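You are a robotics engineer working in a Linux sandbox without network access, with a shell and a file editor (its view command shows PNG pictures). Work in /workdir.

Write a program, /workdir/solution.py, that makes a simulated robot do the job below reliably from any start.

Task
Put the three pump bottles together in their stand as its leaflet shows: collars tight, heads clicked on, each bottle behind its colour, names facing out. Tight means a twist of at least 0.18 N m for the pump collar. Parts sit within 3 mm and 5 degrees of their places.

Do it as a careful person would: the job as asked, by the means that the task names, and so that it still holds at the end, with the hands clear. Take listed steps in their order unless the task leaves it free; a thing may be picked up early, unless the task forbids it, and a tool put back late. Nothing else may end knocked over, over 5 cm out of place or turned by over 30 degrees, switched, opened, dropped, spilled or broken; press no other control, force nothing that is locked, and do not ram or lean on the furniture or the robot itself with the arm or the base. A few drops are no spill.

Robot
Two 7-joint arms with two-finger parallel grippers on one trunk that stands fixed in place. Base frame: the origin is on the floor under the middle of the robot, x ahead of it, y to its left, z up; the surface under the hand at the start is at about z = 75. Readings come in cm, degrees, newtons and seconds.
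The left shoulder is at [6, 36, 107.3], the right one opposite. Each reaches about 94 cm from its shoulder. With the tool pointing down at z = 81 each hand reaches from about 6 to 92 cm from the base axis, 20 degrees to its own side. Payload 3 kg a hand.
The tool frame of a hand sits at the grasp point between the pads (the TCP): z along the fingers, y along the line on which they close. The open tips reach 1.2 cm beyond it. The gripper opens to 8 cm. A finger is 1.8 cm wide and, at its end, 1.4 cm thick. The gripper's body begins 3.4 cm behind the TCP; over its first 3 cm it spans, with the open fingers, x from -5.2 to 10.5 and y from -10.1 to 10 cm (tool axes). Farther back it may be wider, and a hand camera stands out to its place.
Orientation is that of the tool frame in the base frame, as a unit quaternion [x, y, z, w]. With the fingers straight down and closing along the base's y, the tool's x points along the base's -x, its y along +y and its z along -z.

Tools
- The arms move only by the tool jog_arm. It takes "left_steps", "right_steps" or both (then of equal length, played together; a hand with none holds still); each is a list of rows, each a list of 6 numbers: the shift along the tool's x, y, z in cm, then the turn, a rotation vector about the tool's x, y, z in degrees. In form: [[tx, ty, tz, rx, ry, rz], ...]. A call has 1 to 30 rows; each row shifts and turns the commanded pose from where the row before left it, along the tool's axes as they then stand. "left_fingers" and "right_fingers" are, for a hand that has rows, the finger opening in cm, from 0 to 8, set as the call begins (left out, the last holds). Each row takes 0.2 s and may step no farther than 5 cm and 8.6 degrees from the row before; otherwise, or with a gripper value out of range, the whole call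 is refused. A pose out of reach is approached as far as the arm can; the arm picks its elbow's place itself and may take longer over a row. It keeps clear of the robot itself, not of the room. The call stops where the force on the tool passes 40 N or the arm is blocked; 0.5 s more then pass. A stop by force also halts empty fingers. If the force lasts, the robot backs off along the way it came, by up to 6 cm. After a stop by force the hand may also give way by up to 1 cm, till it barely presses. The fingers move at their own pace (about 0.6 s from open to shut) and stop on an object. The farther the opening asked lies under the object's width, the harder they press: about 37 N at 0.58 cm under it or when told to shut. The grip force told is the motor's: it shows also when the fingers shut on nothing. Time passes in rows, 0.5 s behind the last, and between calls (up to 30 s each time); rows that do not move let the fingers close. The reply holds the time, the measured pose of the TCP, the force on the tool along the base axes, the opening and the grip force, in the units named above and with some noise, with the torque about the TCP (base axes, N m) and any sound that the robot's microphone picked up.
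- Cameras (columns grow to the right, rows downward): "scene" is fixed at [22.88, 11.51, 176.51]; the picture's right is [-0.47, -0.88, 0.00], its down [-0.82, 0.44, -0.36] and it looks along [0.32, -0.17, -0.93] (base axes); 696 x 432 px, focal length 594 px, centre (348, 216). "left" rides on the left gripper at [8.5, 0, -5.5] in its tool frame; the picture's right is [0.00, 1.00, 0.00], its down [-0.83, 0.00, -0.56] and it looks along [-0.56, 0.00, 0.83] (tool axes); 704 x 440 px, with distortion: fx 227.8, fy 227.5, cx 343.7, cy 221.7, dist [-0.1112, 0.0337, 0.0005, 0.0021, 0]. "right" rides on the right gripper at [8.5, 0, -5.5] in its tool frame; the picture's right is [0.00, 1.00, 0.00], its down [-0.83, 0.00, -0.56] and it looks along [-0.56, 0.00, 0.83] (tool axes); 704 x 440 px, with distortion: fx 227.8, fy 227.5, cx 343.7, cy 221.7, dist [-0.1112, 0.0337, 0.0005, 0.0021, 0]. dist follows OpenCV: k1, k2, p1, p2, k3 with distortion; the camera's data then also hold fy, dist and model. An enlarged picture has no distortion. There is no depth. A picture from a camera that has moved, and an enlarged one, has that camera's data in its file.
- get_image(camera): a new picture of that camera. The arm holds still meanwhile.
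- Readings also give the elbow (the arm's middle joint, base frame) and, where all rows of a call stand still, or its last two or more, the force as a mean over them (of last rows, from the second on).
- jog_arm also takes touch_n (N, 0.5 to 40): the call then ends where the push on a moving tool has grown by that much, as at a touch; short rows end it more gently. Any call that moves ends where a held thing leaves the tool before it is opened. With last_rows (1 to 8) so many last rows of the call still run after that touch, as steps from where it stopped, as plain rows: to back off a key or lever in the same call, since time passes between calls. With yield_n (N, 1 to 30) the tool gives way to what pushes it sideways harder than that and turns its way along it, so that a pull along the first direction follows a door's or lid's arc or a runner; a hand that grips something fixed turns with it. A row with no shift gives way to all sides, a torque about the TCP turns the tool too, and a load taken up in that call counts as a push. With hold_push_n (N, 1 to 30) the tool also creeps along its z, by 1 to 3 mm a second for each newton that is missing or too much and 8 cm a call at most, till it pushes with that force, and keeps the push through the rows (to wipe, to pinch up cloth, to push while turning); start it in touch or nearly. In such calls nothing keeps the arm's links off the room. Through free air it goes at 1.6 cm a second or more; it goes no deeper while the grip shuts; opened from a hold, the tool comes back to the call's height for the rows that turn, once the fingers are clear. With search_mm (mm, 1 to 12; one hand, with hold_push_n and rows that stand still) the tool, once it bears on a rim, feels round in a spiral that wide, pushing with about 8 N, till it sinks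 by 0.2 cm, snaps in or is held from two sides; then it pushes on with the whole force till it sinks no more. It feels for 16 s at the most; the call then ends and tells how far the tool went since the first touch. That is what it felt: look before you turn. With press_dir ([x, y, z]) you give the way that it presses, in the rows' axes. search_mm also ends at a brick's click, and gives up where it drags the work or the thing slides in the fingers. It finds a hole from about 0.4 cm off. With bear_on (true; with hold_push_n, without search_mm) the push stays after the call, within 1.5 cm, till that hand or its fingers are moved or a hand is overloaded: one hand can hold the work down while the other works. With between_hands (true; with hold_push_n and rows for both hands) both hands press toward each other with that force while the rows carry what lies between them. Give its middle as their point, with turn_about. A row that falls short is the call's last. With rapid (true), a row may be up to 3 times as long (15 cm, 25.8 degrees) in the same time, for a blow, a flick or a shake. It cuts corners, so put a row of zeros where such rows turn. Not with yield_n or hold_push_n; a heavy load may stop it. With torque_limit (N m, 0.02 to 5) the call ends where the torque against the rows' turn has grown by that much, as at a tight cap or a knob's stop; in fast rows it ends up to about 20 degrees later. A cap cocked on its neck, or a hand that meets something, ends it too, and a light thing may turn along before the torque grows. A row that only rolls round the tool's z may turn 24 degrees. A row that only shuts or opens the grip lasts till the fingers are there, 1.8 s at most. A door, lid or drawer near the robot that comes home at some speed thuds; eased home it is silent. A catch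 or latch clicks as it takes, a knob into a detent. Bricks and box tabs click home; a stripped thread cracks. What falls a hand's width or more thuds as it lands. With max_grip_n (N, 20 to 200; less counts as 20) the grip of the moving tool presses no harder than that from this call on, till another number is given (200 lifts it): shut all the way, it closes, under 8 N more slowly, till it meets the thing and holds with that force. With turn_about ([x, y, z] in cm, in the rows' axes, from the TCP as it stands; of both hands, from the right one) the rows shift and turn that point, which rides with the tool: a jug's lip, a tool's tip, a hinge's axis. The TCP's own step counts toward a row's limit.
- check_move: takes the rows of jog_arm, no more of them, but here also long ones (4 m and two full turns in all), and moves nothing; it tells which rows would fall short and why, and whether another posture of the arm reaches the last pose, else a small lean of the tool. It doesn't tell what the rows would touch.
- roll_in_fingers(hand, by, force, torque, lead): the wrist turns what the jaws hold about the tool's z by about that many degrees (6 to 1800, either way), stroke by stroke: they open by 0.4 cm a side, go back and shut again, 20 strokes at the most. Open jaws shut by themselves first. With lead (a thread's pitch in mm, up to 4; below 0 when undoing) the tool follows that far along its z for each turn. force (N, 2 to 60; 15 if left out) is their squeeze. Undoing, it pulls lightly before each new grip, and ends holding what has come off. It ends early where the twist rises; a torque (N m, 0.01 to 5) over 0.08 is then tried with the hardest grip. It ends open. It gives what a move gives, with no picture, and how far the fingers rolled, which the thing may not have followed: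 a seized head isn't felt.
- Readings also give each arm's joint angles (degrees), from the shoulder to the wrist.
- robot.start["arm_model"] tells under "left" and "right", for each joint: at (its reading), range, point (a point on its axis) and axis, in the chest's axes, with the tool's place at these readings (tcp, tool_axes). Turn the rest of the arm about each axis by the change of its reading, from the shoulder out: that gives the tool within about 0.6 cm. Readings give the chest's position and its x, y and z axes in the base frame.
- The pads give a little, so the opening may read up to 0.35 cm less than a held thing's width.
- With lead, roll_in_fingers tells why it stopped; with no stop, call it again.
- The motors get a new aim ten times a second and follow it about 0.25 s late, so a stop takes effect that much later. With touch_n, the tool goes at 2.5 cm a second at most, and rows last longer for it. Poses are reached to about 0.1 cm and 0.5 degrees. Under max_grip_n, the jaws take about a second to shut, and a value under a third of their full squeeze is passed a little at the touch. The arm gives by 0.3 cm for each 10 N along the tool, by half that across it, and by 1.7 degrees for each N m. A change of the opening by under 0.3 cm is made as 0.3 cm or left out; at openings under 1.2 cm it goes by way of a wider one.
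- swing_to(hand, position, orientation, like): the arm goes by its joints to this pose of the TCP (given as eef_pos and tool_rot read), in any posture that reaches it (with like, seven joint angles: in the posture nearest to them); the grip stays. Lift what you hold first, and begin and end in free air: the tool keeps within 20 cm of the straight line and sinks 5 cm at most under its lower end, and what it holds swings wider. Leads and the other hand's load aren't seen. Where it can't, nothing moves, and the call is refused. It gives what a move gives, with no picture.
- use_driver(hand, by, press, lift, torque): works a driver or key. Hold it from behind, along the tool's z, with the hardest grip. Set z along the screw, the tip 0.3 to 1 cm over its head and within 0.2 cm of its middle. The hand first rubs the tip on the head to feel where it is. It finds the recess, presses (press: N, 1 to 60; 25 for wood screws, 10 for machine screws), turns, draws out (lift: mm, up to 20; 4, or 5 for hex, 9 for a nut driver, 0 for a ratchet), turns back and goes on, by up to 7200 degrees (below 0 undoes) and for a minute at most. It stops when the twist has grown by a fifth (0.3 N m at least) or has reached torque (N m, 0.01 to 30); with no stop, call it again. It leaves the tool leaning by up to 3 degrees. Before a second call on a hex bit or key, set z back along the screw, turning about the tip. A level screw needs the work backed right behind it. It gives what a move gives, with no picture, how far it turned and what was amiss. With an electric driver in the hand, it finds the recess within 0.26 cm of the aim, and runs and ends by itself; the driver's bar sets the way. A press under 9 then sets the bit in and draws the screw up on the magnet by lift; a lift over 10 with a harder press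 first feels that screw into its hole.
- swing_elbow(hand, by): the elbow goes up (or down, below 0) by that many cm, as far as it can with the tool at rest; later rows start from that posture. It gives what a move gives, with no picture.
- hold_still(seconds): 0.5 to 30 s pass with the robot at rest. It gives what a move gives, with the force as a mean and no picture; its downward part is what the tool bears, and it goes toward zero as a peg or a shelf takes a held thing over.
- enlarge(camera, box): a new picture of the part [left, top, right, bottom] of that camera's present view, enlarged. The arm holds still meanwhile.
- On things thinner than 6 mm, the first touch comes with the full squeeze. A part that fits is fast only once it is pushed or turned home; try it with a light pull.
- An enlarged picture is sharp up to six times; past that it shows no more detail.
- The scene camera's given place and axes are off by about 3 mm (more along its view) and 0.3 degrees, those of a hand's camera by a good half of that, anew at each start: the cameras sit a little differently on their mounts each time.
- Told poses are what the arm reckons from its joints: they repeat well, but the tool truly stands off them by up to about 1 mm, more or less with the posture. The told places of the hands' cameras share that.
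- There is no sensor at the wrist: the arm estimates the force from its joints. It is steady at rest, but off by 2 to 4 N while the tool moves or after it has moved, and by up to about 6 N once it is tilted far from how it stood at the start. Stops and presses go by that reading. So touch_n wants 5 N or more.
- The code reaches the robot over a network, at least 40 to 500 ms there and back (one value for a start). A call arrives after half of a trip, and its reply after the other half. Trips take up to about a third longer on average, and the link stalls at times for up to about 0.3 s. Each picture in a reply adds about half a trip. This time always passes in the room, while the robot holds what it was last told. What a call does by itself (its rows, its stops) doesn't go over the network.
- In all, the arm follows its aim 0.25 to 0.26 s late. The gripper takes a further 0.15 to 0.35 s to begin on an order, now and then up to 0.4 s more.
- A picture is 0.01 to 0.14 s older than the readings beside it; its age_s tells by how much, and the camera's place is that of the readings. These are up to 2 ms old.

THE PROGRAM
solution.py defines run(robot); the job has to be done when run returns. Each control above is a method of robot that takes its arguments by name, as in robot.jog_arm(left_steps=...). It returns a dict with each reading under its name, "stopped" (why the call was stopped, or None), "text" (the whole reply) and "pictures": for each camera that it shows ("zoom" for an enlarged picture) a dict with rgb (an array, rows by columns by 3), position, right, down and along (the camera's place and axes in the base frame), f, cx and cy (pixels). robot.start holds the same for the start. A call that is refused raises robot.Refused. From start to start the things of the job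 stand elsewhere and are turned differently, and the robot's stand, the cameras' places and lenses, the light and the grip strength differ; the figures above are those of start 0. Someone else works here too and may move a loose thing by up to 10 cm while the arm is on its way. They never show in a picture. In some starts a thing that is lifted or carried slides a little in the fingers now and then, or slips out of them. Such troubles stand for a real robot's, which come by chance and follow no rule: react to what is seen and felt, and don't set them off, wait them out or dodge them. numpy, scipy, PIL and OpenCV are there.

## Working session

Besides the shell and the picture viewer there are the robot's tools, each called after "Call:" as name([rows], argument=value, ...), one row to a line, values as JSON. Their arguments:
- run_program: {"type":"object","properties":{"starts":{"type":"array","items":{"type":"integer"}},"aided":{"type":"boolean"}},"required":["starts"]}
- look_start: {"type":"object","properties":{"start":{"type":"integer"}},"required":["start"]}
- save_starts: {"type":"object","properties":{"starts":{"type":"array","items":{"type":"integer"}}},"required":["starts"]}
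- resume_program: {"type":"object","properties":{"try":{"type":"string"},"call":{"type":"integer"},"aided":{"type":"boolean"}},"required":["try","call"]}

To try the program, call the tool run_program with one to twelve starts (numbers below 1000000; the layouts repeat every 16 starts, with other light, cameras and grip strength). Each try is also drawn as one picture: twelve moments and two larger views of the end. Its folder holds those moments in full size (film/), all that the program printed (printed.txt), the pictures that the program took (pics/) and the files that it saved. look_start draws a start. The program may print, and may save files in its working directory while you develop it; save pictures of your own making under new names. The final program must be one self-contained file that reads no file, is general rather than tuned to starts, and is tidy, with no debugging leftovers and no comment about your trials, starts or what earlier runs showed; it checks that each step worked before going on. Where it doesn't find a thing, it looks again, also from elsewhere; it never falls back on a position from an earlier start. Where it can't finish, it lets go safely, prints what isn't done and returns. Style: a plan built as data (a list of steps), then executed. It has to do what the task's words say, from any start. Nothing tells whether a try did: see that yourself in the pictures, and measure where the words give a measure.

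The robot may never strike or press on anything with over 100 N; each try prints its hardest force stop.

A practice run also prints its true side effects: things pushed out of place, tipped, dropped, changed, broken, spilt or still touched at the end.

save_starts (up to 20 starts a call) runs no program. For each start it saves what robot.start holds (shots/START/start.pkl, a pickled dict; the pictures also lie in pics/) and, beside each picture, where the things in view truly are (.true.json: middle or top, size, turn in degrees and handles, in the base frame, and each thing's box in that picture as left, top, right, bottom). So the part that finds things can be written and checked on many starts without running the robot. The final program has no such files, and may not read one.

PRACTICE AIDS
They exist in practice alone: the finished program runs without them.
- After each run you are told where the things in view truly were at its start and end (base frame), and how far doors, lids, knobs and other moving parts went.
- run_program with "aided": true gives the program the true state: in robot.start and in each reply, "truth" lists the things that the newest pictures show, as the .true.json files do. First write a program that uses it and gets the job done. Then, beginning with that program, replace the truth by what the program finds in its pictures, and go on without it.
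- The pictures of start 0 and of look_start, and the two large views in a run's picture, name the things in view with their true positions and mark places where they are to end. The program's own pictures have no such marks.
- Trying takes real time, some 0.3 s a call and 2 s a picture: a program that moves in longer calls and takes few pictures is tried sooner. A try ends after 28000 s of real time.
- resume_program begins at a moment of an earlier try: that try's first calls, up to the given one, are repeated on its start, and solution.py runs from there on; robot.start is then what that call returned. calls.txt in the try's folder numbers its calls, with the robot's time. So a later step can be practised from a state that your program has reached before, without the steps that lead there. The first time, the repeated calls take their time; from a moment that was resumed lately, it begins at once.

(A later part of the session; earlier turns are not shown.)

```bash
cd /workdir; cut -c1-260 runs/019_start34/log.txt
```

```text
[0 p0 0s] calibrated left <[-0.6 -0.6 -0.6] yaw 0.0 lean 0.0> 0.00
[0 p0 0s] calibrated right <[-0.6 -0.6 -0.6] yaw 0.0 lean 0.0> 0.00
[0 p0 0s] board <[50.46 -4.02 76.53] yaw -0.1 lean 0.0> 0.86
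[0 p0 0s] calibrated left <[-0.6 -0.6 -0.6] yaw 0.0 lean 0.0> 0.00
[0 p0 0s] calibrated right <[-0.6 -0.6 -0.6] yaw 0.0 lean 0.0> 0.00
[0 p0 0s] board <[50.4  -4.08 76.39] yaw -0.0 lean 0.0> 0.91
[0 p0 0s] calibrated left <[-0.6 -0.6 -0.6] yaw 0.0 lean 0.0> 0.00
[0 p0 0s] calibrated right <[-0.6 -0.6 -0.6] yaw 0.0 lean 0.0> 0.00
[0 p0 0s] board <[50.4  -4.04 76.48] yaw -0.1 lean 0.0> 0.88
[0 p0 0s] route right [[42.0, -52.0, 112.0], [42.0, -52.0, 110.0]] 0
[0 p0 0s] route left [[54.9, 1.0, 112.0], [54.9, 1.0, 104.5]] 0
[0 p0 0s] route left [[45.4, 9.0, 104.5]] 0
[0 p0 0s] route left [[54.9, 23.0, 104.5]] 0
[0 p0 0s] route left [[45.4, 33.0, 104.5]] 0
[0 p0 0s] route left [[45.4, 33.0, 110.0], [42.0, 52.0, 110.0]] 0
[0 p0 0s] route right [[54.9, -9.0, 110.0], [54.9, -9.0, 104.5]] 0
[0 p0 0s] route right [[45.4, -17.0, 104.5]] 0
[0 p0 0s] route right [[54.9, -31.0, 104.5]] 0
[0 p0 0s] route right [[45.4, -41.0, 104.5]] 0
[0 p0 0s] found stand [(np.float64(0.77), [58.7, -4.1, 76.6], 1), (np.float64(0.09), [69.1, -10.0, 75.2], 2)]
[0 p0 0s] found amber bottle [(np.float64(0.65), [60.9, 13.4, 76.6], 1), (np.float64(0.18), [58.8, 11.0, 79.4], 91)]
[0 p0 0s] found blue bottle [(np.float64(0.48), [61.1, 30.1, 76.4], 1), (np.float64(0.24), [71.6, -48.4, 78.0], 92)]
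[0 p0 0s] found cream bottle [(np.float64(0.43), [60.9, 21.7, 76.6], 0), (np.float64(0.12), [59.0, 21.9, 79.2], 94)]
[0 p0 0s] found drip tray [(np.float64(0.73), [42.2, -1.8, 76.8], 4), (np.float64(0.44), [29.7, 38.6, 77.0], 102)]
[0 p0 0s] found name strip [(np.float64(0.67), [38.4, 20.8, 76.5], 3), (np.float64(0.46), [31.0, 39.4, 75.2], 76)]
[0 p0 0s] found chamber [(np.float64(0.51), [60.7, -28.6, 76.7], 2), (np.float64(0.49), [60.5, -21.1, 76.7], 2), (np.float64(0.44), [60.8, -36.3, 76.5], 1), (np.float64(0.24), [63.7, -34.1, 76.7], 31)]
[0 p0 0s] found piston [(np.float64(0.6), [41.1, 26.6, 76.3], 1), (np.float64(0.53), [36.4, 0.5, 76.3], 1), (np.float64(0.5), [53.8, 13.0, 76.2], 1), (np.float64(0.0), [66.5, 58.4, 76.0], 61)]
[0 p0 0s] found collar [(np.float64(0.65), [51.7, -23.2, 76.7], 3), (np.float64(0.63), [51.9, -28.8, 76.8], 3), (np.float64(0.59), [51.9, -36.3, 76.7], 2), (np.float64(0.21), [43.3, -28.7, 76.1], 6)]
[0 p0 0s] found head [(np.float64(0.65), [43.5, -28.9, 76.7], 5), (np.float64(0.63), [43.5, -21.5, 76.8], 4), (np.float64(0.61), [43.4, -36.5, 76.3], 3), (np.float64(0.25), [43.1, -29.0, 76.8], 15)]
[0 p0 0s] found spring [(np.float64(0.67), [40.1, 34.9, 76.4], 3), (np.float64(0.67), [52.2, 34.4, 76.4], 3), (np.float64(0.65), [41.4, 16.4, 76.2], 2), (np.float64(0.16), [30.4, -18.5, 75.6], 59)]
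[0 p0 0s] STEP put in the amber bottle
[0 p0 0s] transfer amber bottle <[60.93 13.32 76.64] yaw 2.8 lean 0.0> left cost 0.00 open 4.32 height 0.00
[0 p0 0s] route right [[45.4, -41.0, 110.0], [42.0, -52.0, 110.0]] 0
[0 p0 0s] route left [[66.9, 13.6, 110.0], [66.9, 13.6, 93.3]] 3
[0 p0 0s] route left [[60.9, 13.3, 91.8]] 3
[0 p0 0s] relocated amber bottle <[61.05 13.23 76.29] yaw 0.1 lean 0.2> moved [ 0.12 -0.1  -0.35] [0.95 0.95] 
[0 p0 0s] settled 0 [-0.   -0.01  0.02] 0.32
[0 p0 0s] gripped amber bottle 2.67 [0.4 0.6 1.6]
[0 p0 0s] route left [[61.1, 13.3, 103.1], [64.6, 3.4, 103.1], [64.6, 3.4, 96.9]] 0
[0 p0 0s] route left [[58.6, 3.4, 95.4]] 0
[0 p0 0s] hold amber bottle kept [ 0.01 -0.04 -0.07] 1.31 slid [ 0.01  0.02 -0.05] 1.76 [0.94 0.93] 
[0 p0 0s] relocated stand <[58.64 -4.29 76.28] yaw 0.1 lean 0.6> moved [-0.01 -0.21 -0.28] [0.96 0.96] 
[0 p0 0s] settled 3 [-0.03 -0.06 -0.05] 0.18
[0 p0 0s] inserted amber bottle height 0.00 end 0.00 [0.  0.9 1.7] 
[0 p0 0s] route left [[64.7, 3.2, 93.8]] -1
[0 p0 0s] route left [[58.7, 3.3, 92.3]] -1
[0 p0 0s] relocated stand <[58.72 -4.26 76.3 ] yaw -0.0 lean 0.5> moved [0.08 0.03 0.02] [0.96 0.95] 
[0 p0 0s] relocated amber bottle <[58.69  3.14 77.1 ] yaw -1.5 lean 0.1> moved [-0.03 -0.1  -0.05] [0.95 0.93] 
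[0 p0 0s] CHECK put in the amber bottle True <[-0.03 -0.1  -0.05] yaw -1.4 lean 0.4> host yaw 0.00
[0 p0 0s] STEP put in the cream bottle
[0 p0 0s] transfer cream bottle <[60.98 21.7  76.6 ] yaw 6.5 lean 0.0> left cost 0.00 open 4.32 height 0.00
[0 p0 0s] route left [[58.7, 3.3, 93.2], [66.9, 22.4, 93.2]] 6
[0 p0 0s] route left [[61.0, 21.7, 91.7]] 6
[0 p0 0s] relocated cream bottle <[61.04 21.64 76.33] yaw 4.0 lean 0.2> moved [ 0.06 -0.05 -0.26] [0.86 0.9 ] 
[0 p0 0s] settled 3 [-0.06  0.   -0.02] 0.53
[0 p0 0s] gripped cream bottle 2.66 [-2.2  1.9  0.3]
[0 p0 0s] route left [[61.1, 21.6, 105.6], [64.7, -4.4, 105.6], [64.7, -4.4, 96.6]] 0
[0 p0 0s] route left [[58.7, -4.4, 95.1]] 0
[0 p0 0s] hold cream bottle kept [ 0.02  0.08 -0.01] 2.17 slid [-0.01  0.1   0.01] 1.76 [0.93 0.93] 
[0 p0 0s] relocated stand <[58.71 -4.21 76.23] yaw -0.0 lean 0.2> moved [-0.01  0.05 -0.06] [0.95 0.97] 
[0 p0 0s] settled 3 [-0.06 -0.02  0.  ] 0.14
[0 p0 0s] stop left stopped in row 9 (left hand): the force on the tool changed by as much as was asked; the c [58.73 -4.06 89.41] for [58.63 -4.07 89.17] [-0.6  2.7  1.1]
[0 p0 0s] inserted cream bottle height 0.09 end 0.00 [-0.6  2.7  1.1] 
[0 p0 0s] route left [[64.7, -4.3, 93.7]] -2
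[0 p0 0s] route left [[58.7, -4.1, 92.2]] -2
[0 p0 0s] relocated stand <[58.73 -4.24 76.25] yaw -0.3 lean 0.3> moved [ 0.02 -0.03  0.02] [0.93 0.91] 
[0 p0 0s] relocated cream bottle <[58.71 -4.22 77.12] yaw -2.4 lean 0.3> moved [-0.02  0.01  0.07] [0.89 0.91] 
[0 p0 0s] CHECK put in the cream bottle True <[-0.03  0.01  0.07] yaw -2.1 lean 0.3> host yaw 0.00
[0 p0 0s] STEP put in the blue bottle
[0 p0 0s] transfer blue bottle <[61.12 30.1  76.35] yaw 0.0 lean 0.0> left cost 0.00 open 4.32 height 0.00
[0 p0 0s] route left [[58.7, -4.1, 93.0], [67.1, 30.1, 93.0]] 0
[0 p0 0s] route left [[61.1, 30.1, 91.5]] 0
[0 p0 0s] relocated blue bottle <[61.08 30.04 76.28] yaw -2.8 lean 0.1> moved [-0.04 -0.07 -0.07] [0.93 0.96] 
[0 p0 0s] settled 3 [-0.02  0.08 -0.02] 0.23
[0 p0 0s] gripped blue bottle 2.67 [-0.9  2.2 -0.8]
[0 p0 0s] route left [[61.1, 30.1, 105.6], [64.7, -11.7, 105.6], [64.7, -11.7, 96.6]] 0
[0 p0 0s] route left [[58.7, -11.7, 95.1]] 0
[0 p0 0s] hold blue bottle kept [-0.05  0.06  0.  ] 2.75 slid [ 0.02  0.14 -0.  ] 1.65 [0.83 0.89] 
[0 p0 0s] relocated stand <[58.75 -4.2  76.22] yaw -0.3 lean 0.1> moved [ 0.02  0.04 -0.03] [0.94 0.96] 
[0 p0 0s] settled 2 [0.02 0.02 0.01] 0.14
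[0 p0 0s] stop left stopped in row 3 (left hand): the force on the tool changed by as much as was asked; the c [ 58.67 -11.5   92.19] for [ 58.68 -11.5   89.17] [-0.6  0.   2.5]
[0 p0 0s] inserted blue bottle height 2.87 end 0.00 [-0.6  0.   2.5] 
[0 p0 0s] route left [[64.7, -11.6, 96.5]] -1
[0 p0 0s] route left [[58.7, -11.5, 95.0]] -1
[0 p0 0s] hold blue bottle kept [ 0.1  -0.04  0.04] 3.29 slid [-0.09 -0.08  0.06] 2.14 [0.91 0.9 ] 
[0 p0 0s] relocated stand <[58.7  -4.16 76.27] yaw -0.2 lean 0.1> moved [-0.05  0.04  0.06] [0.95 0.95] 
[0 p0 0s] settled 1 [ 0.03 -0.01  0.03] 0.30
[0 p0 0s] inserted blue bottle height 0.05 end 0.00 [ 0.4 -0.3  4.5] 
[0 p0 0s] route left [[64.7, -11.2, 93.8]] 3
[0 p0 0s] route left [[58.7, -11.4, 92.3]] 3
[0 p0 0s] relocated stand <[58.81 -4.24 76.35] yaw -0.3 lean 0.9> moved [ 0.11 -0.07  0.08] [0.93 0.92] 
[0 p0 0s] relocated blue bottle <[ 58.75 -11.7   77.1 ] yaw -2.1 lean 0.2> moved [-0.02  0.03 -0.11] [0.91 0.94] 
[0 p0 0s] CHECK put in the blue bottle True <[-0.02  0.03 -0.1 ] yaw -1.8 lean 1.1> host yaw 0.00
[0 p0 0s] STEP put in the chamber (left)
[0 p0 0s] check_move right right hand would fall short: row 1, 2, 3, 4, 5, 6, 7 (row 1: the arm would meet the other arm; short by 5.2 cm and 0.0 degrees; no clear posture reaches the last pose from here; it does with the tool turned by [-15.0, 0.0, 0.0] degre
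[0 p0 0s] check_move right right hand would fall short: row 1, 2, 3, 4, 5, 6, 7 (row 1: the arm would meet the other arm; short by 5.1 cm and 2.0 degrees; no clear posture reaches the last pose from here; it does with the tool turned by [-15.0, 0.0, 0.0] degre
[0 p0 0s] check_move right right hand would fall short: row 1, 2, 3, 4, 5, 6, 7 (row 1: the arm would meet the other arm; short by 5.2 cm and 0.0 degrees; no clear posture reaches the last pose from here; it does with the tool turned by [-14.0, 4.0, 0.0] degre
[0 p0 0s] check_move right right hand would fall short: row 1, 2, 3, 4, 5, 6, 7 (row 1: the arm would meet the other arm; short by 5.1 cm and 2.0 degrees; no clear posture reaches the last pose from here; it does with the tool turned by [-14.0, 4.0, 0.0] degre
[0 p0 0s] check_move right right hand would fall short: row 1, 2, 3, 4, 5, 6, 7 (row 1: the arm would meet the other arm; short by 5.0 cm and 2.0 degrees; no clear posture reaches the last pose from here; it does with the tool turned by [-14.0, 0.0, -4.0] degr
[0 p0 0s] check_move right right hand would fall short: row 1, 2, 3, 4, 5, 6, 7 (row 1: the arm would meet the other arm; short by 4.2 cm and 2.0 degrees; no clear posture reaches the last pose from here; it does with the tool turned by [-14.0, 0.0, -4.0] degr
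[0 p0 0s] check_move right right hand would fall short: row 1, 2, 3, 4, 5, 6, 7 (row 1: the arm would meet the other arm; short by 5.0 cm and 2.0 degrees; no clear posture reaches the last pose from here; it does with the tool turned by [-14.0, 4.0, -4.0] degr
[0 p0 0s] check_move right right hand would fall short: row 1, 2, 3, 4, 5, 6, 7 (row 1: the arm would meet the other arm; short by 4.2 cm and 2.0 degrees; no clear posture reaches the last pose from here; it does with the tool turned by [-14.0, 4.0, -4.0] degr
[0 p0 0s] check_move right right hand would fall short: row 1, 2, 3, 4, 5, 6, 7 (row 1: the arm would meet the other arm; short by 5.2 cm and 2.0 degrees; no clear posture reaches the last pose from here; it does with the tool turned by [-21.0, -21.0, 5.0] deg
[0 p0 0s] check_move right right hand would fall short: row 1, 2, 3, 4, 5, 6, 7 (row 1: the arm would meet the other arm; short by 5.5 cm and 4.0 degrees; no clear posture reaches the last pose from here; it does with the tool turned by [-21.0, -21.0, 5.0] deg
[0 p0 0s] check_move right right hand would fall short: row 1, 2, 3, 4, 5, 6, 7 (row 1: the arm would meet the other arm; short by 5.2 cm and 2.0 degrees; no clear posture reaches the last pose from here; it does with the tool turned by [-25.0, -15.0, 5.0] deg
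[0 p0 0s] check_move right right hand would fall short: row 1, 2, 3, 4, 5, 6, 7 (row 1: the arm would meet the other arm; short by 5.5 cm and 4.0 degrees; no clear posture reaches the last pose from here; it does with the tool turned by [-25.0, -15.0, 5.0] deg
[0 p0 0s] check_move right right hand would fall short: row 1, 2, 3, 4, 5, 6, 7 (row 1: the arm would meet the other arm; short by 5.0 cm and 2.0 degrees; no clear posture reaches the last pose from here; it does with the tool turned by [-14.0, 0.0, -4.0] degr
[0 p0 0s] check_move right right hand would fall short: row 1, 2, 3, 4, 5, 6, 7 (row 1: the arm would meet the other arm; short by 4.0 cm and 2.0 degrees; no clear posture reaches the last pose from here; it does with the tool turned by [-14.0, 0.0, -4.0] degr
[0 p0 0s] check_move right right hand would fall short: row 1, 2, 3, 4, 5, 6, 7 (row 1: the arm would meet the other arm; short by 5.0 cm and 2.0 degrees; no clear posture reaches the last pose from here; it does with the tool turned by [-14.0, 4.0, -4.0] degr
[0 p0 0s] check_move right right hand would fall short: row 1, 2, 3, 4, 5, 6, 7 (row 1: the arm would meet the other arm; short by 4.0 cm and 2.0 degrees; no clear posture reaches the last pose from here; it does with the tool turned by [-14.0, 4.0, -4.0] degr
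[0 p0 0s] check_move right right hand would fall short: row 6, 7 (row 6: the arm would meet the other arm; short by 29.3 cm and 1.0 degrees; no clear posture reaches the last pose from here; it does with the tool turned by [-15.0, 0.0, 0.0] degrees about the b
[0 p0 0s] check_move right right hand would fall short: row 6, 7 (row 6: the arm would meet the other arm; short by 29.3 cm and 14.0 degrees; no clear posture reaches the last pose from here; it does with the tool turned by [-15.0, 0.0, 0.0] degrees about the 
[0 p0 0s] check_move right right hand would fall short: row 6, 7 (row 6: the arm would meet the other arm; short by 29.3 cm and 14.0 degrees; no clear posture reaches the last pose from here; it does with the tool turned by [-14.0, 4.0, 0.0] degrees about the 
[0 p0 0s] check_move right right hand would fall short: row 6, 7 (row 6: the arm would meet the other arm; short by 29.3 cm and 28.0 degrees; no clear posture reaches the last pose from here; it does with the tool turned by [-14.0, 4.0, 0.0] degrees about the 
[0 p0 0s] check_move right right hand would fall short: row 6, 7 (row 6: the arm would meet the other arm; short by 29.5 cm and 1.0 degrees; no clear posture reaches the last pose from here; it does with the tool turned by [-14.0, 0.0, -4.0] degrees about the 
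[0 p0 0s] check_move right right hand would fall short: row 6, 7 (row 6: the arm would meet the other arm; short by 29.1 cm and 14.0 degrees; no clear posture reaches the last pose from here; it does with the tool turned by [-14.0, 0.0, -4.0] degrees about the
[0 p0 0s] check_move right right hand would fall short: row 6, 7 (row 6: the arm would meet the other arm; short by 29.5 cm and 14.0 degrees; no clear posture reaches the last pose from here; it does with the tool turned by [-14.0, 4.0, -4.0] degrees about the
[0 p0 0s] check_move right right hand would fall short: row 6, 7 (row 6: the arm would meet the other arm; short by 29.1 cm and 27.0 degrees; no clear posture reaches the last pose from here; it does with the tool turned by [-14.0, 4.0, -4.0] degrees about the
[0 p0 0s] check_move right right hand would fall short: row 6, 7 (row 6: the arm would meet the other arm; short by 28.8 cm and 1.0 degrees; no clear posture reaches the last pose from here; it does with the tool turned by [-21.0, -21.0, 5.0] degrees about the
[0 p0 0s] check_move right right hand would fall short: row 6, 7 (row 6: the arm would meet the other arm; short by 29.3 cm and 14.0 degrees; no clear posture reaches the last pose from here; it does with the tool turned by [-21.0, -21.0, 5.0] degrees about th
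[0 p0 0s] check_move right right hand would fall short: row 6, 7 (row 6: the arm would meet the other arm; short by 28.6 cm and 13.0 degrees; no clear posture reaches the last pose from here; it does with the tool turned by [-25.0, -15.0, 5.0] degrees about th
[0 p0 0s] check_move right right hand would fall short: row 6, 7 (row 6: the arm would meet the other arm; short by 29.3 cm and 28.0 degrees; no clear posture reaches the last pose from here; it does with the tool turned by [-25.0, -15.0, 5.0] degrees about th
[0 p0 0s] check_move right right hand would fall short: row 6, 7 (row 6: the arm would meet the other arm; short by 29.5 cm and 1.0 degrees; no clear posture reaches the last pose from here; it does with the tool turned by [-14.0, 0.0, -4.0] degrees about the 
< truncated lines 124-128 >
...hand would fall short: row 6, 7 (row 6: the arm would meet the other arm; short by 29.4 cm and 12.0 degrees; no clear posture reaches the last pose from here; it does with the tool turned by [-15.0, 0.0, 0.0] degrees about the 
[0 p0 0s] check_move right right hand would fall short: row 6, 7 (row 6: the arm would meet the other arm; short by 29.4 cm and 12.0 degrees; no clear posture reaches the last pose from here; it does with the tool turned by [-14.0, 4.0, 0.0] degrees about the 
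[0 p0 0s] check_move right right hand would fall short: row 6, 7 (row 6: the arm would meet the other arm; short by 29.4 cm and 22.0 degrees; no clear posture reaches the last pose from here; it does with the tool turned by [-14.0, 4.0, 0.0] degrees about the 
[0 p0 0s] check_move right right hand would fall short: row 6, 7 (row 6: the arm would meet the other arm; short by 29.4 cm and 1.0 degrees; no clear posture reaches the last pose from here; it does with the tool turned by [-14.0, 0.0, -4.0] degrees about the 
[0 p0 0s] check_move right right hand would fall short: row 6, 7 (row 6: the arm would meet the other arm; short by 29.1 cm and 12.0 degrees; no clear posture reaches the last pose from here; it does with the tool turned by [-14.0, 0.0, -4.0] degrees about the
[0 p0 0s] check_move right right hand would fall short: row 6, 7 (row 6: the arm would meet the other arm; short by 29.7 cm and 12.0 degrees; no clear posture reaches the last pose from here; it does with the tool turned by [-14.0, 4.0, -4.0] degrees about the
[0 p0 0s] check_move right right hand would fall short: row 6, 7 (row 6: the arm would meet the other arm; short by 29.3 cm and 22.0 degrees; no clear posture reaches the last pose from here; it does with the tool turned by [-14.0, 4.0, -4.0] degrees about the
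[0 p0 0s] check_move right right hand would fall short: row 6, 7 (row 6: the arm would meet the other arm; short by 28.9 cm and 1.0 degrees; no clear posture reaches the last pose from here; it does with the tool turned by [-21.0, -21.0, 5.0] degrees about the
[0 p0 0s] check_move right right hand would fall short: row 6, 7 (row 6: the arm would meet the other arm; short by 29.3 cm and 12.0 degrees; no clear posture reaches the last pose from here; it does with the tool turned by [-21.0, -21.0, 5.0] degrees about th
[0 p0 0s] check_move right right hand would fall short: row 6, 7 (row 6: the arm would meet the other arm; short by 28.5 cm and 11.0 degrees; no clear posture reaches the last pose from here; it does with the tool turned by [-25.0, -15.0, 5.0] degrees about th
[0 p0 0s] check_move right right hand would fall short: row 6, 7 (row 6: the arm would meet the other arm; short by 29.1 cm and 22.0 degrees; no clear posture reaches the last pose from here; it does with the tool turned by [-25.0, -15.0, 5.0] degrees about th
[0 p0 0s] check_move right right hand would fall short: row 6, 7 (row 6: the arm would meet the other arm; short by 29.4 cm and 1.0 degrees; no clear posture reaches the last pose from here; it does with the tool turned by [-14.0, 0.0, -4.0] degrees about the 
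[0 p0 0s] check_move right right hand would fall short: row 6, 7 (row 6: the arm would meet the other arm; short by 29.1 cm and 12.0 degrees; no clear posture reaches the last pose from here; it does with the tool turned by [-14.0, 0.0, -4.0] degrees about the
[0 p0 0s] check_move right right hand would fall short: row 6, 7 (row 6: the arm would meet the other arm; short by 29.8 cm and 12.0 degrees; no clear posture reaches the last pose from here; it does with the tool turned by [-14.0, 4.0, -4.0] degrees about the
[0 p0 0s] check_move right right hand would fall short: row 6, 7 (row 6: the arm would meet the other arm; short by 29.4 cm and 22.0 degrees; no clear posture reaches the last pose from here; it does with the tool turned by [-14.0, 4.0, -4.0] degrees about the
[0 p0 0s] check_move right right hand would fall short: row 1, 2, 3, 4, 5, 6, 7, 8 (row 1: the arm would meet the other arm; short by 5.2 cm and 0.0 degrees; another posture of the arm reaches the last pose)
[0 p0 0s] check_move right right hand would fall short: row 1, 2, 3, 4, 5, 6, 7, 8 (row 1: the arm would meet the other arm; short by 5.1 cm and 2.0 degrees; another posture of the arm reaches the last pose)
[0 p0 0s] check_move right right hand would fall short: row 1, 2, 3, 4, 5, 6, 7, 8 (row 1: the arm would meet the other arm; short by 5.2 cm and 0.0 degrees; another posture of the arm reaches the last pose)
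[0 p0 0s] check_move right right hand would fall short: row 1, 2, 3, 4, 5, 6, 7, 8 (row 1: the arm would meet the other arm; short by 5.1 cm and 2.0 degrees; another posture of the arm reaches the last pose)
[0 p0 0s] check_move right right hand would fall short: row 1, 2, 3, 4, 5, 6, 7, 8 (row 1: the arm would meet the other arm; short by 5.2 cm and 2.0 degrees; no clear posture reaches the last pose from here; it does with the tool turned by [10.0, -11.0, -3.0] 
[0 p0 0s] check_move right right hand would fall short: row 1, 2, 3, 4, 5, 6, 7, 8 (row 1: the arm would meet the other arm; short by 5.5 cm and 4.0 degrees; no clear posture reaches the last pose from here; it does with the tool turned by [10.0, -11.0, -3.0] 
[0 p0 0s] check_move right right hand would fall short: row 1, 2, 3, 4, 5, 6, 7, 8 (row 1: the arm would meet the other arm; short by 5.2 cm and 2.0 degrees; no clear posture reaches the last pose from here; it does with the tool turned by [4.0, -14.0, 0.0] de
[0 p0 0s] check_move right right hand would fall short: row 1, 2, 3, 4, 5, 6, 7, 8 (row 1: the arm would meet the other arm; short by 5.5 cm and 4.0 degrees; no clear posture reaches the last pose from here; it does with the tool turned by [4.0, -14.0, 0.0] de
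[0 p0 0s] check_move right right hand would fall short: row 1, 2, 3, 4, 5, 6, 7, 8 (row 1: the arm would meet the other arm; short by 5.0 cm and 2.0 degrees; another posture of the arm reaches the last pose)
[0 p0 0s] check_move right right hand would fall short: row 1, 2, 3, 4, 5, 6, 7, 8 (row 1: the arm would meet the other arm; short by 4.2 cm and 2.0 degrees; another posture of the arm reaches the last pose)
[0 p0 0s] check_move right right hand would fall short: row 1, 2, 3, 4, 5, 6, 7, 8 (row 1: the arm would meet the other arm; short by 5.0 cm and 2.0 degrees; another posture of the arm reaches the last pose)
[0 p0 0s] check_move right right hand would fall short: row 1, 2, 3, 4, 5, 6, 7, 8 (row 1: the arm would meet the other arm; short by 4.2 cm and 2.0 degrees; another posture of the arm reaches the last pose)
[0 p0 0s] check_move right right hand would fall short: row 1, 2, 3, 4, 5, 6, 7, 8 (row 1: the arm would meet the other arm; short by 5.2 cm and 2.0 degrees; no clear posture reaches the last pose from here; it does with the tool turned by [10.0, -11.0, -3.0] 
[0 p0 0s] check_move right right hand would fall short: row 1, 2, 3, 4, 5, 6, 7, 8 (row 1: the arm would meet the other arm; short by 5.7 cm and 4.0 degrees; no clear posture reaches the last pose from here; it does with the tool turned by [10.0, -11.0, -3.0] 
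[0 p0 0s] check_move right right hand would fall short: row 1, 2, 3, 4, 5, 6, 7, 8 (row 1: the arm would meet the other arm; short by 5.2 cm and 2.0 degrees; no clear posture reaches the last pose from here; it does with the tool turned by [25.0, -15.0, -6.0] 
[0 p0 0s] check_move right right hand would fall short: row 1, 2, 3, 4, 5, 6, 7, 8 (row 1: the arm would meet the other arm; short by 5.7 cm and 4.0 degrees; no clear posture reaches the last pose from here; it does with the tool turned by [25.0, -15.0, -6.0] 
[0 p0 0s] check_move right right hand would fall short: row 1, 2, 3, 4, 5, 6, 7, 8 (row 1: the arm would meet the other arm; short by 5.2 cm and 0.0 degrees; no clear posture reaches the last pose from here; it does with the tool turned by [15.0, 0.0, 0.0] deg
[0 p0 0s] check_move right right hand would fall short: row 1, 2, 3, 4, 5, 6, 7, 8 (row 1: the arm would meet the other arm; short by 5.1 cm and 2.0 degrees; no clear posture reaches the last pose from here; it does with the tool turned by [15.0, 0.0, 0.0] deg
[0 p0 0s] check_move right right hand would fall short: row 1, 2, 3, 4, 5, 6, 7, 8 (row 1: the arm would meet the other arm; short by 5.2 cm and 0.0 degrees; no clear posture reaches the last pose from here; it does with the tool turned by [13.0, -8.0, 0.0] de
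[0 p0 0s] check_move right right hand would fall short: row 1, 2, 3, 4, 5, 6, 7, 8 (row 1: the arm would meet the other arm; short by 5.1 cm and 2.0 degrees; no clear posture reaches the last pose from here; it does with the tool turned by [13.0, -8.0, 0.0] de
[0 p0 0s] check_move right right hand would fall short: row 1, 2, 3, 4, 5, 6, 7, 8 (row 1: the arm would meet the other arm; short by 5.2 cm and 2.0 degrees; no clear posture reaches the last pose from here; it does with the tool turned by [20.0, -21.0, -6.0] 
[0 p0 0s] check_move right right hand would fall short: row 1, 2, 3, 4, 5, 6, 7, 8 (row 1: the arm would meet the other arm; short by 5.5 cm and 4.0 degrees; no clear posture reaches the last pose from here; it does with the tool turned by [20.0, -21.0, -6.0] 
[0 p0 0s] check_move right right hand would fall short: row 1, 2, 3, 4, 5, 6, 7, 8 (row 1: the arm would meet the other arm; short by 5.2 cm and 2.0 degrees; no clear posture reaches the last pose from here; it does with the tool turned by [-28.0, -7.0, 8.0] d
[0 p0 0s] check_move right right hand would fall short: row 1, 2, 3, 4, 5, 6, 7, 8 (row 1: the arm would meet the other arm; short by 5.5 cm and 4.0 degrees; no clear posture reaches the last pose from here; it does with the tool turned by [-28.0, -7.0, 8.0] d
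[0 p0 0s] check_move right right hand would fall short: row 1, 2, 3, 4, 5, 6, 7, 8 (row 1: the arm would meet the other arm; short by 5.0 cm and 2.0 degrees; another posture of the arm reaches the last pose)
[0 p0 0s] check_move right right hand would fall short: row 1, 2, 3, 4, 5, 6, 7, 8 (row 1: the arm would meet the other arm; short by 4.2 cm and 2.0 degrees; another posture of the arm reaches the last pose)
[0 p0 0s] check_move right right hand would fall short: row 1, 2, 3, 4, 5, 6, 7, 8 (row 1: the arm would meet the other arm; short by 5.0 cm and 2.0 degrees; another posture of the arm reaches the last pose)
[0 p0 0s] check_move right right hand would fall short: row 1, 2, 3, 4, 5, 6, 7, 8 (row 1: the arm would meet the other arm; short by 4.2 cm and 2.0 degrees; another posture of the arm reaches the last pose)
[0 p0 0s] check_move right right hand would fall short: row 1, 2, 3, 4, 5, 6, 7, 8 (row 1: the arm would meet the other arm; short by 5.2 cm and 2.0 degrees; no clear posture reaches the last pose from here; it does with the tool turned by [20.0, -21.0, -6.0] 
[0 p0 0s] check_move right right hand would fall short: row 1, 2, 3, 4, 5, 6, 7, 8 (row 1: the arm would meet the other arm; short by 5.7 cm and 4.0 degrees; no clear posture reaches the last pose from here; it does with the tool turned by [20.0, -21.0, -6.0] 
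[0 p0 0s] check_move right right hand would fall short: row 1, 2, 3, 4, 5, 6, 7, 8 (row 1: the arm would meet the other arm; short by 5.2 cm and 2.0 degrees; no clear posture reaches the last pose from here; it does with the tool turned by [-28.0, -7.0, 8.0] d
[0 p0 0s] check_move right right hand would fall short: row 1, 2, 3, 4, 5, 6, 7, 8 (row 1: the arm would meet the other arm; short by 5.7 cm and 4.0 degrees; no clear posture reaches the last pose from here; it does with the tool turned by [-28.0, -7.0, 8.0] d
[0 p0 0s] check_move right right hand would fall short: row 1, 2, 3, 4, 5, 6, 7, 8 (row 1: the arm would meet the other arm; short by 5.2 cm and 0.0 degrees; another posture of the arm reaches the last pose)
[0 p0 0s] check_move right right hand would fall short: row 1, 2, 3, 4, 5, 6, 7, 8 (row 1: the arm would meet the other arm; short by 5.1 cm and 2.0 degrees; another posture of the arm reaches the last pose)
[0 p0 0s] check_move right right hand would fall short: row 1, 2, 3, 4, 5, 6, 7, 8 (row 1: the arm would meet the other arm; short by 5.2 cm and 0.0 degrees; another posture of the arm reaches the last pose)
[0 p0 0s] check_move right right hand would fall short: row 1, 2, 3, 4, 5, 6, 7, 8 (row 1: the arm would meet the other arm; short by 5.1 cm and 2.0 degrees; another posture of the arm reaches the last pose)
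[0 p0 0s] check_move right right hand would fall short: row 1, 2, 3, 4, 5, 6, 7, 8 (row 1: the arm would meet the other arm; short by 5.0 cm and 2.0 degrees; another posture of the arm reaches the last pose)
[0 p0 0s] check_move right right hand would fall short: row 1, 2, 3, 4, 5, 6, 7, 8 (row 1: the arm would meet the other arm; short by 4.2 cm and 2.0 degrees; another posture of the arm reaches the last pose)
[0 p0 0s] check_move right right hand would fall short: row 1, 2, 3, 4, 5, 6, 7, 8 (row 1: the arm would meet the other arm; short by 5.0 cm and 2.0 degrees; another posture of the arm reaches the last pose)
[0 p0 0s] check_move right right hand would fall short: row 1, 2, 3, 4, 5, 6, 7, 8 (row 1: the arm would meet the other arm; short by 4.2 cm and 2.0 degrees; another posture of the arm reaches the last pose)
[0 p0 0s] stage chamber <[ 60.7  -21.3   76.68] yaw 0.0 lean 0.0> to <[62.   13.34 76.31] yaw -0.1 lean 0.0> left 0.50
[0 p0 0s] route left [[58.7, -11.4, 93.7], [66.3, -22.8, 93.7]] -15
[0 p0 0s] route left [[60.6, -21.3, 92.2]] -15
[0 p0 0s] relocated chamber <[ 60.88 -21.67  76.35] yaw -0.0 lean 0.5> moved [ 0.17 -0.37 -0.33] [0.92 0.91] 
[0 p0 0s] settled 2 [ 0.   -0.03  0.01] 0.28
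[0 p0 0s] gripped chamber 1.78 [-0.3 -0.6  0.7]
[0 p0 0s] route left [[60.8, -21.7, 106.4], [61.8, 13.3, 106.4], [61.8, 13.3, 92.5]] 0
[0 p0 0s] hold chamber kept [-0.06  0.05  0.05] 1.01 slid [0.17 0.1  0.07] 2.11 [0.84 0.88] 
[0 p0 0s] transfer chamber <[61.91 13.32 76.31] yaw 0.0 lean 0.0> left cost 0.00 open 3.55 height 0.00
[0 p0 0s] route left [[67.9, 13.3, 93.2]] 0
[0 p0 0s] route left [[61.9, 13.3, 91.7]] 0
[0 p0 0s] relocated chamber <[61.44 13.96 76.22] yaw -0.0 lean 0.1> moved [-0.47  0.64 -0.09] [0.16 0.16] 
[0 p0 0s] Traceback (most recent call last):
  File "solution.py", line 1597, in run
    try: _run(_Rec(robot) if not hasattr(robot,'replay') else robot)
         ~~~~^^^^^^^^^^^^^^^^^^^^^^^^^^^^^^^^^^^^^^^^^^^^^^^^^^^^^^^
  File "solution.py", line 1567, in run
    job.do(step)
    ~~~~~~^^^^^^
  File "solution.py", line 1542, in do
    arm = self.bring(step)
  File "solution.py", line 1470, in bring
    self.take(transfer.grasp)
    ~~~~~~~~~^^^^^^^^^^^^^^^^
  File "solution.py", line 1377, in take
    raise Trouble(f"the {thing.kind.name} is not where it was")
<run_path>.Trouble: the chamber is not where it was
```

```bash
cd /workdir; cut -c1-260 runs/019_start32/log.txt; ls runs/019_start32 | head -50; cat runs/019_start32/printed.txt | head -30
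```

```text
[0 p0 0s] calibrated left <[-0.6 -0.6 -0.6] yaw 0.0 lean 0.0> 0.00
[0 p0 0s] calibrated right <[-0.6 -0.6 -0.6] yaw 0.0 lean 0.0> 0.00
[0 p0 0s] board <[55.4  -9.06 76.3 ] yaw 0.0 lean 0.0> 0.88
[0 p0 0s] calibrated left <[-0.6 -0.6 -0.6] yaw 0.0 lean 0.0> 0.00
[0 p0 0s] calibrated right <[-0.6 -0.6 -0.6] yaw 0.0 lean 0.0> 0.00
[0 p0 0s] board <[55.38 -9.05 76.32] yaw -0.1 lean 0.0> 0.86
[0 p0 0s] calibrated left <[-0.6 -0.6 -0.6] yaw 0.0 lean 0.0> 0.00
[0 p0 0s] calibrated right <[-0.6 -0.6 -0.6] yaw 0.0 lean 0.0> 0.00
[0 p0 0s] board <[55.41 -9.03 76.31] yaw 0.0 lean 0.0> 0.92
[0 p0 0s] route right [[42.0, -52.0, 112.0], [42.0, -52.0, 110.0]] 0
[0 p0 0s] route left [[59.9, -4.0, 112.0], [59.9, -4.0, 104.3]] 0
[0 p0 0s] route left [[50.4, 4.0, 104.3]] 0
[0 p0 0s] route left [[59.9, 18.0, 104.3]] 0
[0 p0 0s] route left [[50.4, 28.0, 104.3]] 0
[0 p0 0s] route left [[50.4, 28.0, 110.0], [42.0, 52.0, 110.0]] 0
[0 p0 0s] route right [[59.9, -14.0, 110.0], [59.9, -14.0, 104.3]] 0
[0 p0 0s] route right [[50.4, -22.0, 104.3]] 0
[0 p0 0s] route right [[59.9, -36.0, 104.3]] 0
[0 p0 0s] route right [[50.4, -46.0, 104.3]] 0
[0 p0 0s] found stand [(np.float64(0.78), [63.7, -8.9, 76.1], 1), (np.float64(0.11), [74.5, -14.2, 74.8], 1)]
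[0 p0 0s] found amber bottle [(np.float64(0.69), [65.9, 8.5, 76.2], 0), (np.float64(0.15), [63.4, 6.4, 79.2], 93)]
[0 p0 0s] found blue bottle [(np.float64(0.61), [65.5, 26.5, 76.0], 0), (np.float64(0.24), [76.6, -53.9, 77.8], 92)]
[0 p0 0s] found cream bottle [(np.float64(0.48), [65.9, 17.0, 76.3], 1), (np.float64(0.14), [65.6, 14.0, 78.7], 91)]
[0 p0 0s] found drip tray [(np.float64(0.65), [46.1, -10.6, 76.0], 8), (np.float64(0.41), [44.8, 16.5, 77.6], 87)]
[0 p0 0s] found name strip [(np.float64(0.66), [43.3, 16.0, 76.2], 3), (np.float64(0.47), [35.9, 35.0, 75.1], 78)]
[0 p0 0s] found chamber [(np.float64(0.51), [65.7, -26.4, 76.2], 1), (np.float64(0.49), [65.7, -33.9, 76.2], 2), (np.float64(0.41), [65.8, -41.3, 76.5], 1), (np.float64(0.26), [68.8, -39.0, 76.3], 33)]
[0 p0 0s] found piston [(np.float64(0.59), [40.4, 17.7, 76.1], 1), (np.float64(0.59), [48.0, 5.2, 76.1], 1), (np.float64(0.59), [56.7, 5.6, 76.1], 1), (np.float64(0.0), [64.6, 54.4, 75.5], 60)]
[0 p0 0s] found collar [(np.float64(0.66), [56.9, -26.5, 76.2], 3), (np.float64(0.65), [55.7, -43.4, 76.4], 3), (np.float64(0.64), [56.9, -34.0, 76.2], 2), (np.float64(0.28), [48.3, -26.5, 75.6], 1)]
[0 p0 0s] found head [(np.float64(0.69), [46.4, -40.9, 76.6], 4), (np.float64(0.66), [48.4, -34.0, 76.2], 2), (np.float64(0.65), [48.6, -26.4, 76.5], 9), (np.float64(0.29), [46.5, -41.5, 76.4], 16)]
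[0 p0 0s] found spring [(np.float64(0.64), [60.5, 16.5, 76.2], 2), (np.float64(0.63), [51.8, 2.8, 76.0], 1), (np.float64(0.54), [41.1, 20.9, 76.1], 3), (np.float64(0.22), [44.2, 15.8, 76.8], 88)]
[0 p0 0s] STEP put in the amber bottle
[0 p0 0s] transfer amber bottle <[65.94  8.52 76.18] yaw 1.5 lean 0.0> left cost 0.00 open 4.32 height 0.00
[0 p0 0s] route right [[50.4, -46.0, 110.0], [42.0, -52.0, 110.0]] 0
[0 p0 0s] route left [[71.9, 8.7, 110.0], [71.9, 8.7, 92.8]] 2
[0 p0 0s] route left [[65.9, 8.5, 91.3]] 2
[0 p0 0s] relocated amber bottle <[66.01  8.46 75.99] yaw 0.0 lean 0.3> moved [ 0.07 -0.05 -0.19] [0.95 0.93] 
[0 p0 0s] settled 0 [0.01 0.01 0.07] 0.14
[0 p0 0s] gripped amber bottle 2.64 [-0.6 -2.   0.9]
[0 p0 0s] route left [[66.1, 8.4, 102.9], [69.7, -1.4, 102.9], [69.7, -1.4, 96.4]] 0
[0 p0 0s] route left [[63.7, -1.4, 94.9]] 0
[0 p0 0s] hold amber bottle kept [-0.01 -0.01 -0.03] 0.44 slid [-0.01  0.01 -0.01] 0.63 [0.97 0.97] 
[0 p0 0s] relocated stand <[63.69 -9.09 75.91] yaw 0.3 lean 0.6> moved [ 0.01 -0.18 -0.21] [0.94 0.95] 
[0 p0 0s] settled 3 [-0.01  0.   -0.02] 0.26
[0 p0 0s] inserted amber bottle height -0.04 end 0.00 [0.3 0.5 3.6] 
[0 p0 0s] route left [[69.7, -1.7, 93.4]] 0
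[0 p0 0s] route left [[63.7, -1.6, 91.9]] 0
[0 p0 0s] relocated stand <[63.75 -9.06 75.94] yaw 0.3 lean 0.6> moved [0.06 0.03 0.03] [0.92 0.93] 
[0 p0 0s] relocated amber bottle <[63.74 -1.57 76.76] yaw 0.4 lean 0.2> moved [ 0.03 -0.01 -0.06] [0.94 0.93] 
[0 p0 0s] CHECK put in the amber bottle True <[ 0.03 -0.01 -0.06] yaw 0.1 lean 0.5> host yaw 0.00
[0 p0 0s] STEP put in the cream bottle
[0 p0 0s] transfer cream bottle <[65.93 16.97 76.27] yaw 4.4 lean 0.0> left cost 0.00 open 4.32 height 0.00
[0 p0 0s] route left [[63.7, -1.6, 92.9], [71.9, 17.4, 92.9]] 4
[0 p0 0s] route left [[65.9, 17.0, 91.4]] 4
[0 p0 0s] relocated cream bottle <[66.   16.85 75.95] yaw 4.0 lean 0.4> moved [ 0.07 -0.12 -0.31] [0.92 0.92] 
[0 p0 0s] settled 0 [ 0.01 -0.01  0.01] 0.27
[0 p0 0s] gripped cream bottle 2.64 [ 0.  -1.6 -0.5]
[0 p0 0s] route left [[66.1, 16.9, 105.4], [69.8, -9.2, 105.4], [69.8, -9.2, 96.2]] 0
[0 p0 0s] route left [[63.8, -9.2, 94.7]] 0
[0 p0 0s] hold cream bottle kept [ 0.07  0.01 -0.01] 0.49 slid [ 0.07  0.01 -0.  ] 0.53 [0.93 0.93] 
[0 p0 0s] relocated stand <[63.66 -9.04 75.88] yaw 0.1 lean 0.3> moved [-0.09  0.01 -0.06] [0.94 0.93] 
[0 p0 0s] settled 3 [ 0.01 -0.01  0.01] 0.49
[0 p0 0s] stop left stopped in row 9 (left hand): the force on the tool changed by as much as was asked; the c [63.69 -9.06 89.04] for [63.69 -9.03 88.82] [-1.  -0.9  1.1]
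[0 p0 0s] inserted cream bottle height 0.07 end 0.00 [-1.  -0.9  1.1] 
[0 p0 0s] route left [[69.7, -9.0, 93.3]] 0
[0 p0 0s] route left [[63.7, -9.1, 91.8]] 0
[0 p0 0s] relocated stand <[63.75 -9.03 75.87] yaw -0.2 lean 0.3> moved [ 0.1   0.01 -0.01] [0.91 0.91] 
[0 p0 0s] relocated cream bottle <[63.7  -9.04 76.74] yaw 0.2 lean 0.1> moved [-0.05 -0.01  0.08] [0.91 0.89] 
[0 p0 0s] CHECK put in the cream bottle True <[-0.05 -0.01  0.07] yaw 0.4 lean 0.5> host yaw 0.00
[0 p0 0s] STEP put in the blue bottle
[0 p0 0s] transfer blue bottle <[65.42 26.53 76.01] yaw 7.5 lean 0.0> left cost 0.50 open 4.32 height 0.00
[0 p0 0s] route left [[63.7, -9.1, 92.9], [71.2, 27.3, 92.9]] 8
[0 p0 0s] route left [[65.3, 26.5, 91.4]] 8
[0 p0 0s] relocated blue bottle <[65.56 26.43 76.  ] yaw 8.9 lean 0.4> moved [ 0.14 -0.1  -0.02] [0.87 0.87] 
[0 p0 0s] settled 1 [0.02 0.02 0.06] 0.15
[0 p0 0s] gripped blue bottle 2.64 [ 0.9 -0.8  1.6]
[0 p0 0s] route left [[65.5, 26.4, 105.6], [69.6, -16.5, 105.6], [69.6, -16.5, 96.4]] 0
[0 p0 0s] stop left stopped in row 5 (left hand): the held thing left the tool; the commanded pose is now the  [ 66.8   13.24 105.56] for [ 69.61 -16.49 105.61] [-0.6 -1.8  1.1]
[0 p0 0s] Traceback (most recent call last):
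  File "solution.py", line 1597, in run
    try: _run(_Rec(robot) if not hasattr(robot,'replay') else robot)
         ~~~~^^^^^^^^^^^^^^^^^^^^^^^^^^^^^^^^^^^^^^^^^^^^^^^^^^^^^^^
  File "solution.py", line 1567, in run
    job.do(step)
    ~~~~~~^^^^^^
  File "solution.py", line 1542, in do
    arm = self.bring(step)
  File "solution.py", line 1472, in bring
    self.insert(transfer, step)
    ~~~~~~~~~~~^^^^^^^^^^^^^^^^
  File "solution.py", line 1440, in insert
    views = self.inspect(arm, transfer.tool(bench.seat(step, hosts[0]), step.rim + 3, arm.hold), self.seat_points(step))
  File "solution.py", line 1330, in inspect
    self.travel(arm, pose, opening)
    ~~~~~~~~~~~^^^^^^^^^^^^^^^^^^^^
  File "solution.py", line 1275, in travel
    self.follow(arm, goal, opening)
    ~~~~~~~~~~~^^^^^^^^^^^^^^^^^^^^
  File "solution.py", line 1285, in follow
    arm.go(*leg[1:], pace=pace, fingers=opening if leg is legs[-1] else None)
    ~~~~~~^^^^^^^^^^^^^^^^^^^^^^^^^^^^^^^^^^^^^^^^^^^^^^^^^^^^^^^^^^^^^^^^^^^
  File "solution.py", line 848, in go
    raise Trouble(f"the {self.side} arm stopped: {stop}")
<run_path>.Trouble: the left arm stopped: stopped in row 5 (left hand): the held thing left the tool; the commanded pose is now the measured one

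calls.txt
film
film.png
k001_p0_amber_bottle.jpg
k002_p0_held_amber_bottle.jpg
k003_p0_stand.jpg
k004_p0_stand.jpg
k005_p0_amber_bottle.jpg
k006_p0_cream_bottle.jpg
k007_p0_held_cream_bottle.jpg
k008_p0_stand.jpg
k009_p0_stand.jpg
k010_p0_cream_bottle.jpg
k011_p0_blue_bottle.jpg
log.txt
pics
printed.txt
solution.py
Traceback (most recent call last):
  File "solution.py", line 1597, in run
    try: _run(_Rec(robot) if not hasattr(robot,'replay') else robot)
         ~~~~^^^^^^^^^^^^^^^^^^^^^^^^^^^^^^^^^^^^^^^^^^^^^^^^^^^^^^^
  File "solution.py", line 1567, in run
    job.do(step)
    ~~~~~~^^^^^^
  File "solution.py", line 1542, in do
    arm = self.bring(step)
  File "solution.py", line 1472, in bring
    self.insert(transfer, step)
    ~~~~~~~~~~~^^^^^^^^^^^^^^^^
  File "solution.py", line 1440, in insert
    views = self.inspect(arm, transfer.tool(bench.seat(step, hosts[0]), step.rim + 3, arm.hold), self.seat_points(step))
  File "solution.py", line 1330, in inspect
    self.travel(arm, pose, opening)
    ~~~~~~~~~~~^^^^^^^^^^^^^^^^^^^^
  File "solution.py", line 1275, in travel
    self.follow(arm, goal, opening)
    ~~~~~~~~~~~^^^^^^^^^^^^^^^^^^^^
  File "solution.py", line 1285, in follow
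    arm.go(*leg[1:], pace=pace, fingers=opening if leg is legs[-1] else None)
    ~~~~~~^^^^^^^^^^^^^^^^^^^^^^^^^^^^^^^^^^^^^^^^^^^^^^^^^^^^^^^^^^^^^^^^^^^
  File "solution.py", line 848, in go
    raise Trouble(f"the {self.side} arm stopped: {stop}")
<run_path>.Trouble: the left arm stopped: stopped in row 5 (left hand): the held thing left the tool; the commanded pose is now the measured one
```

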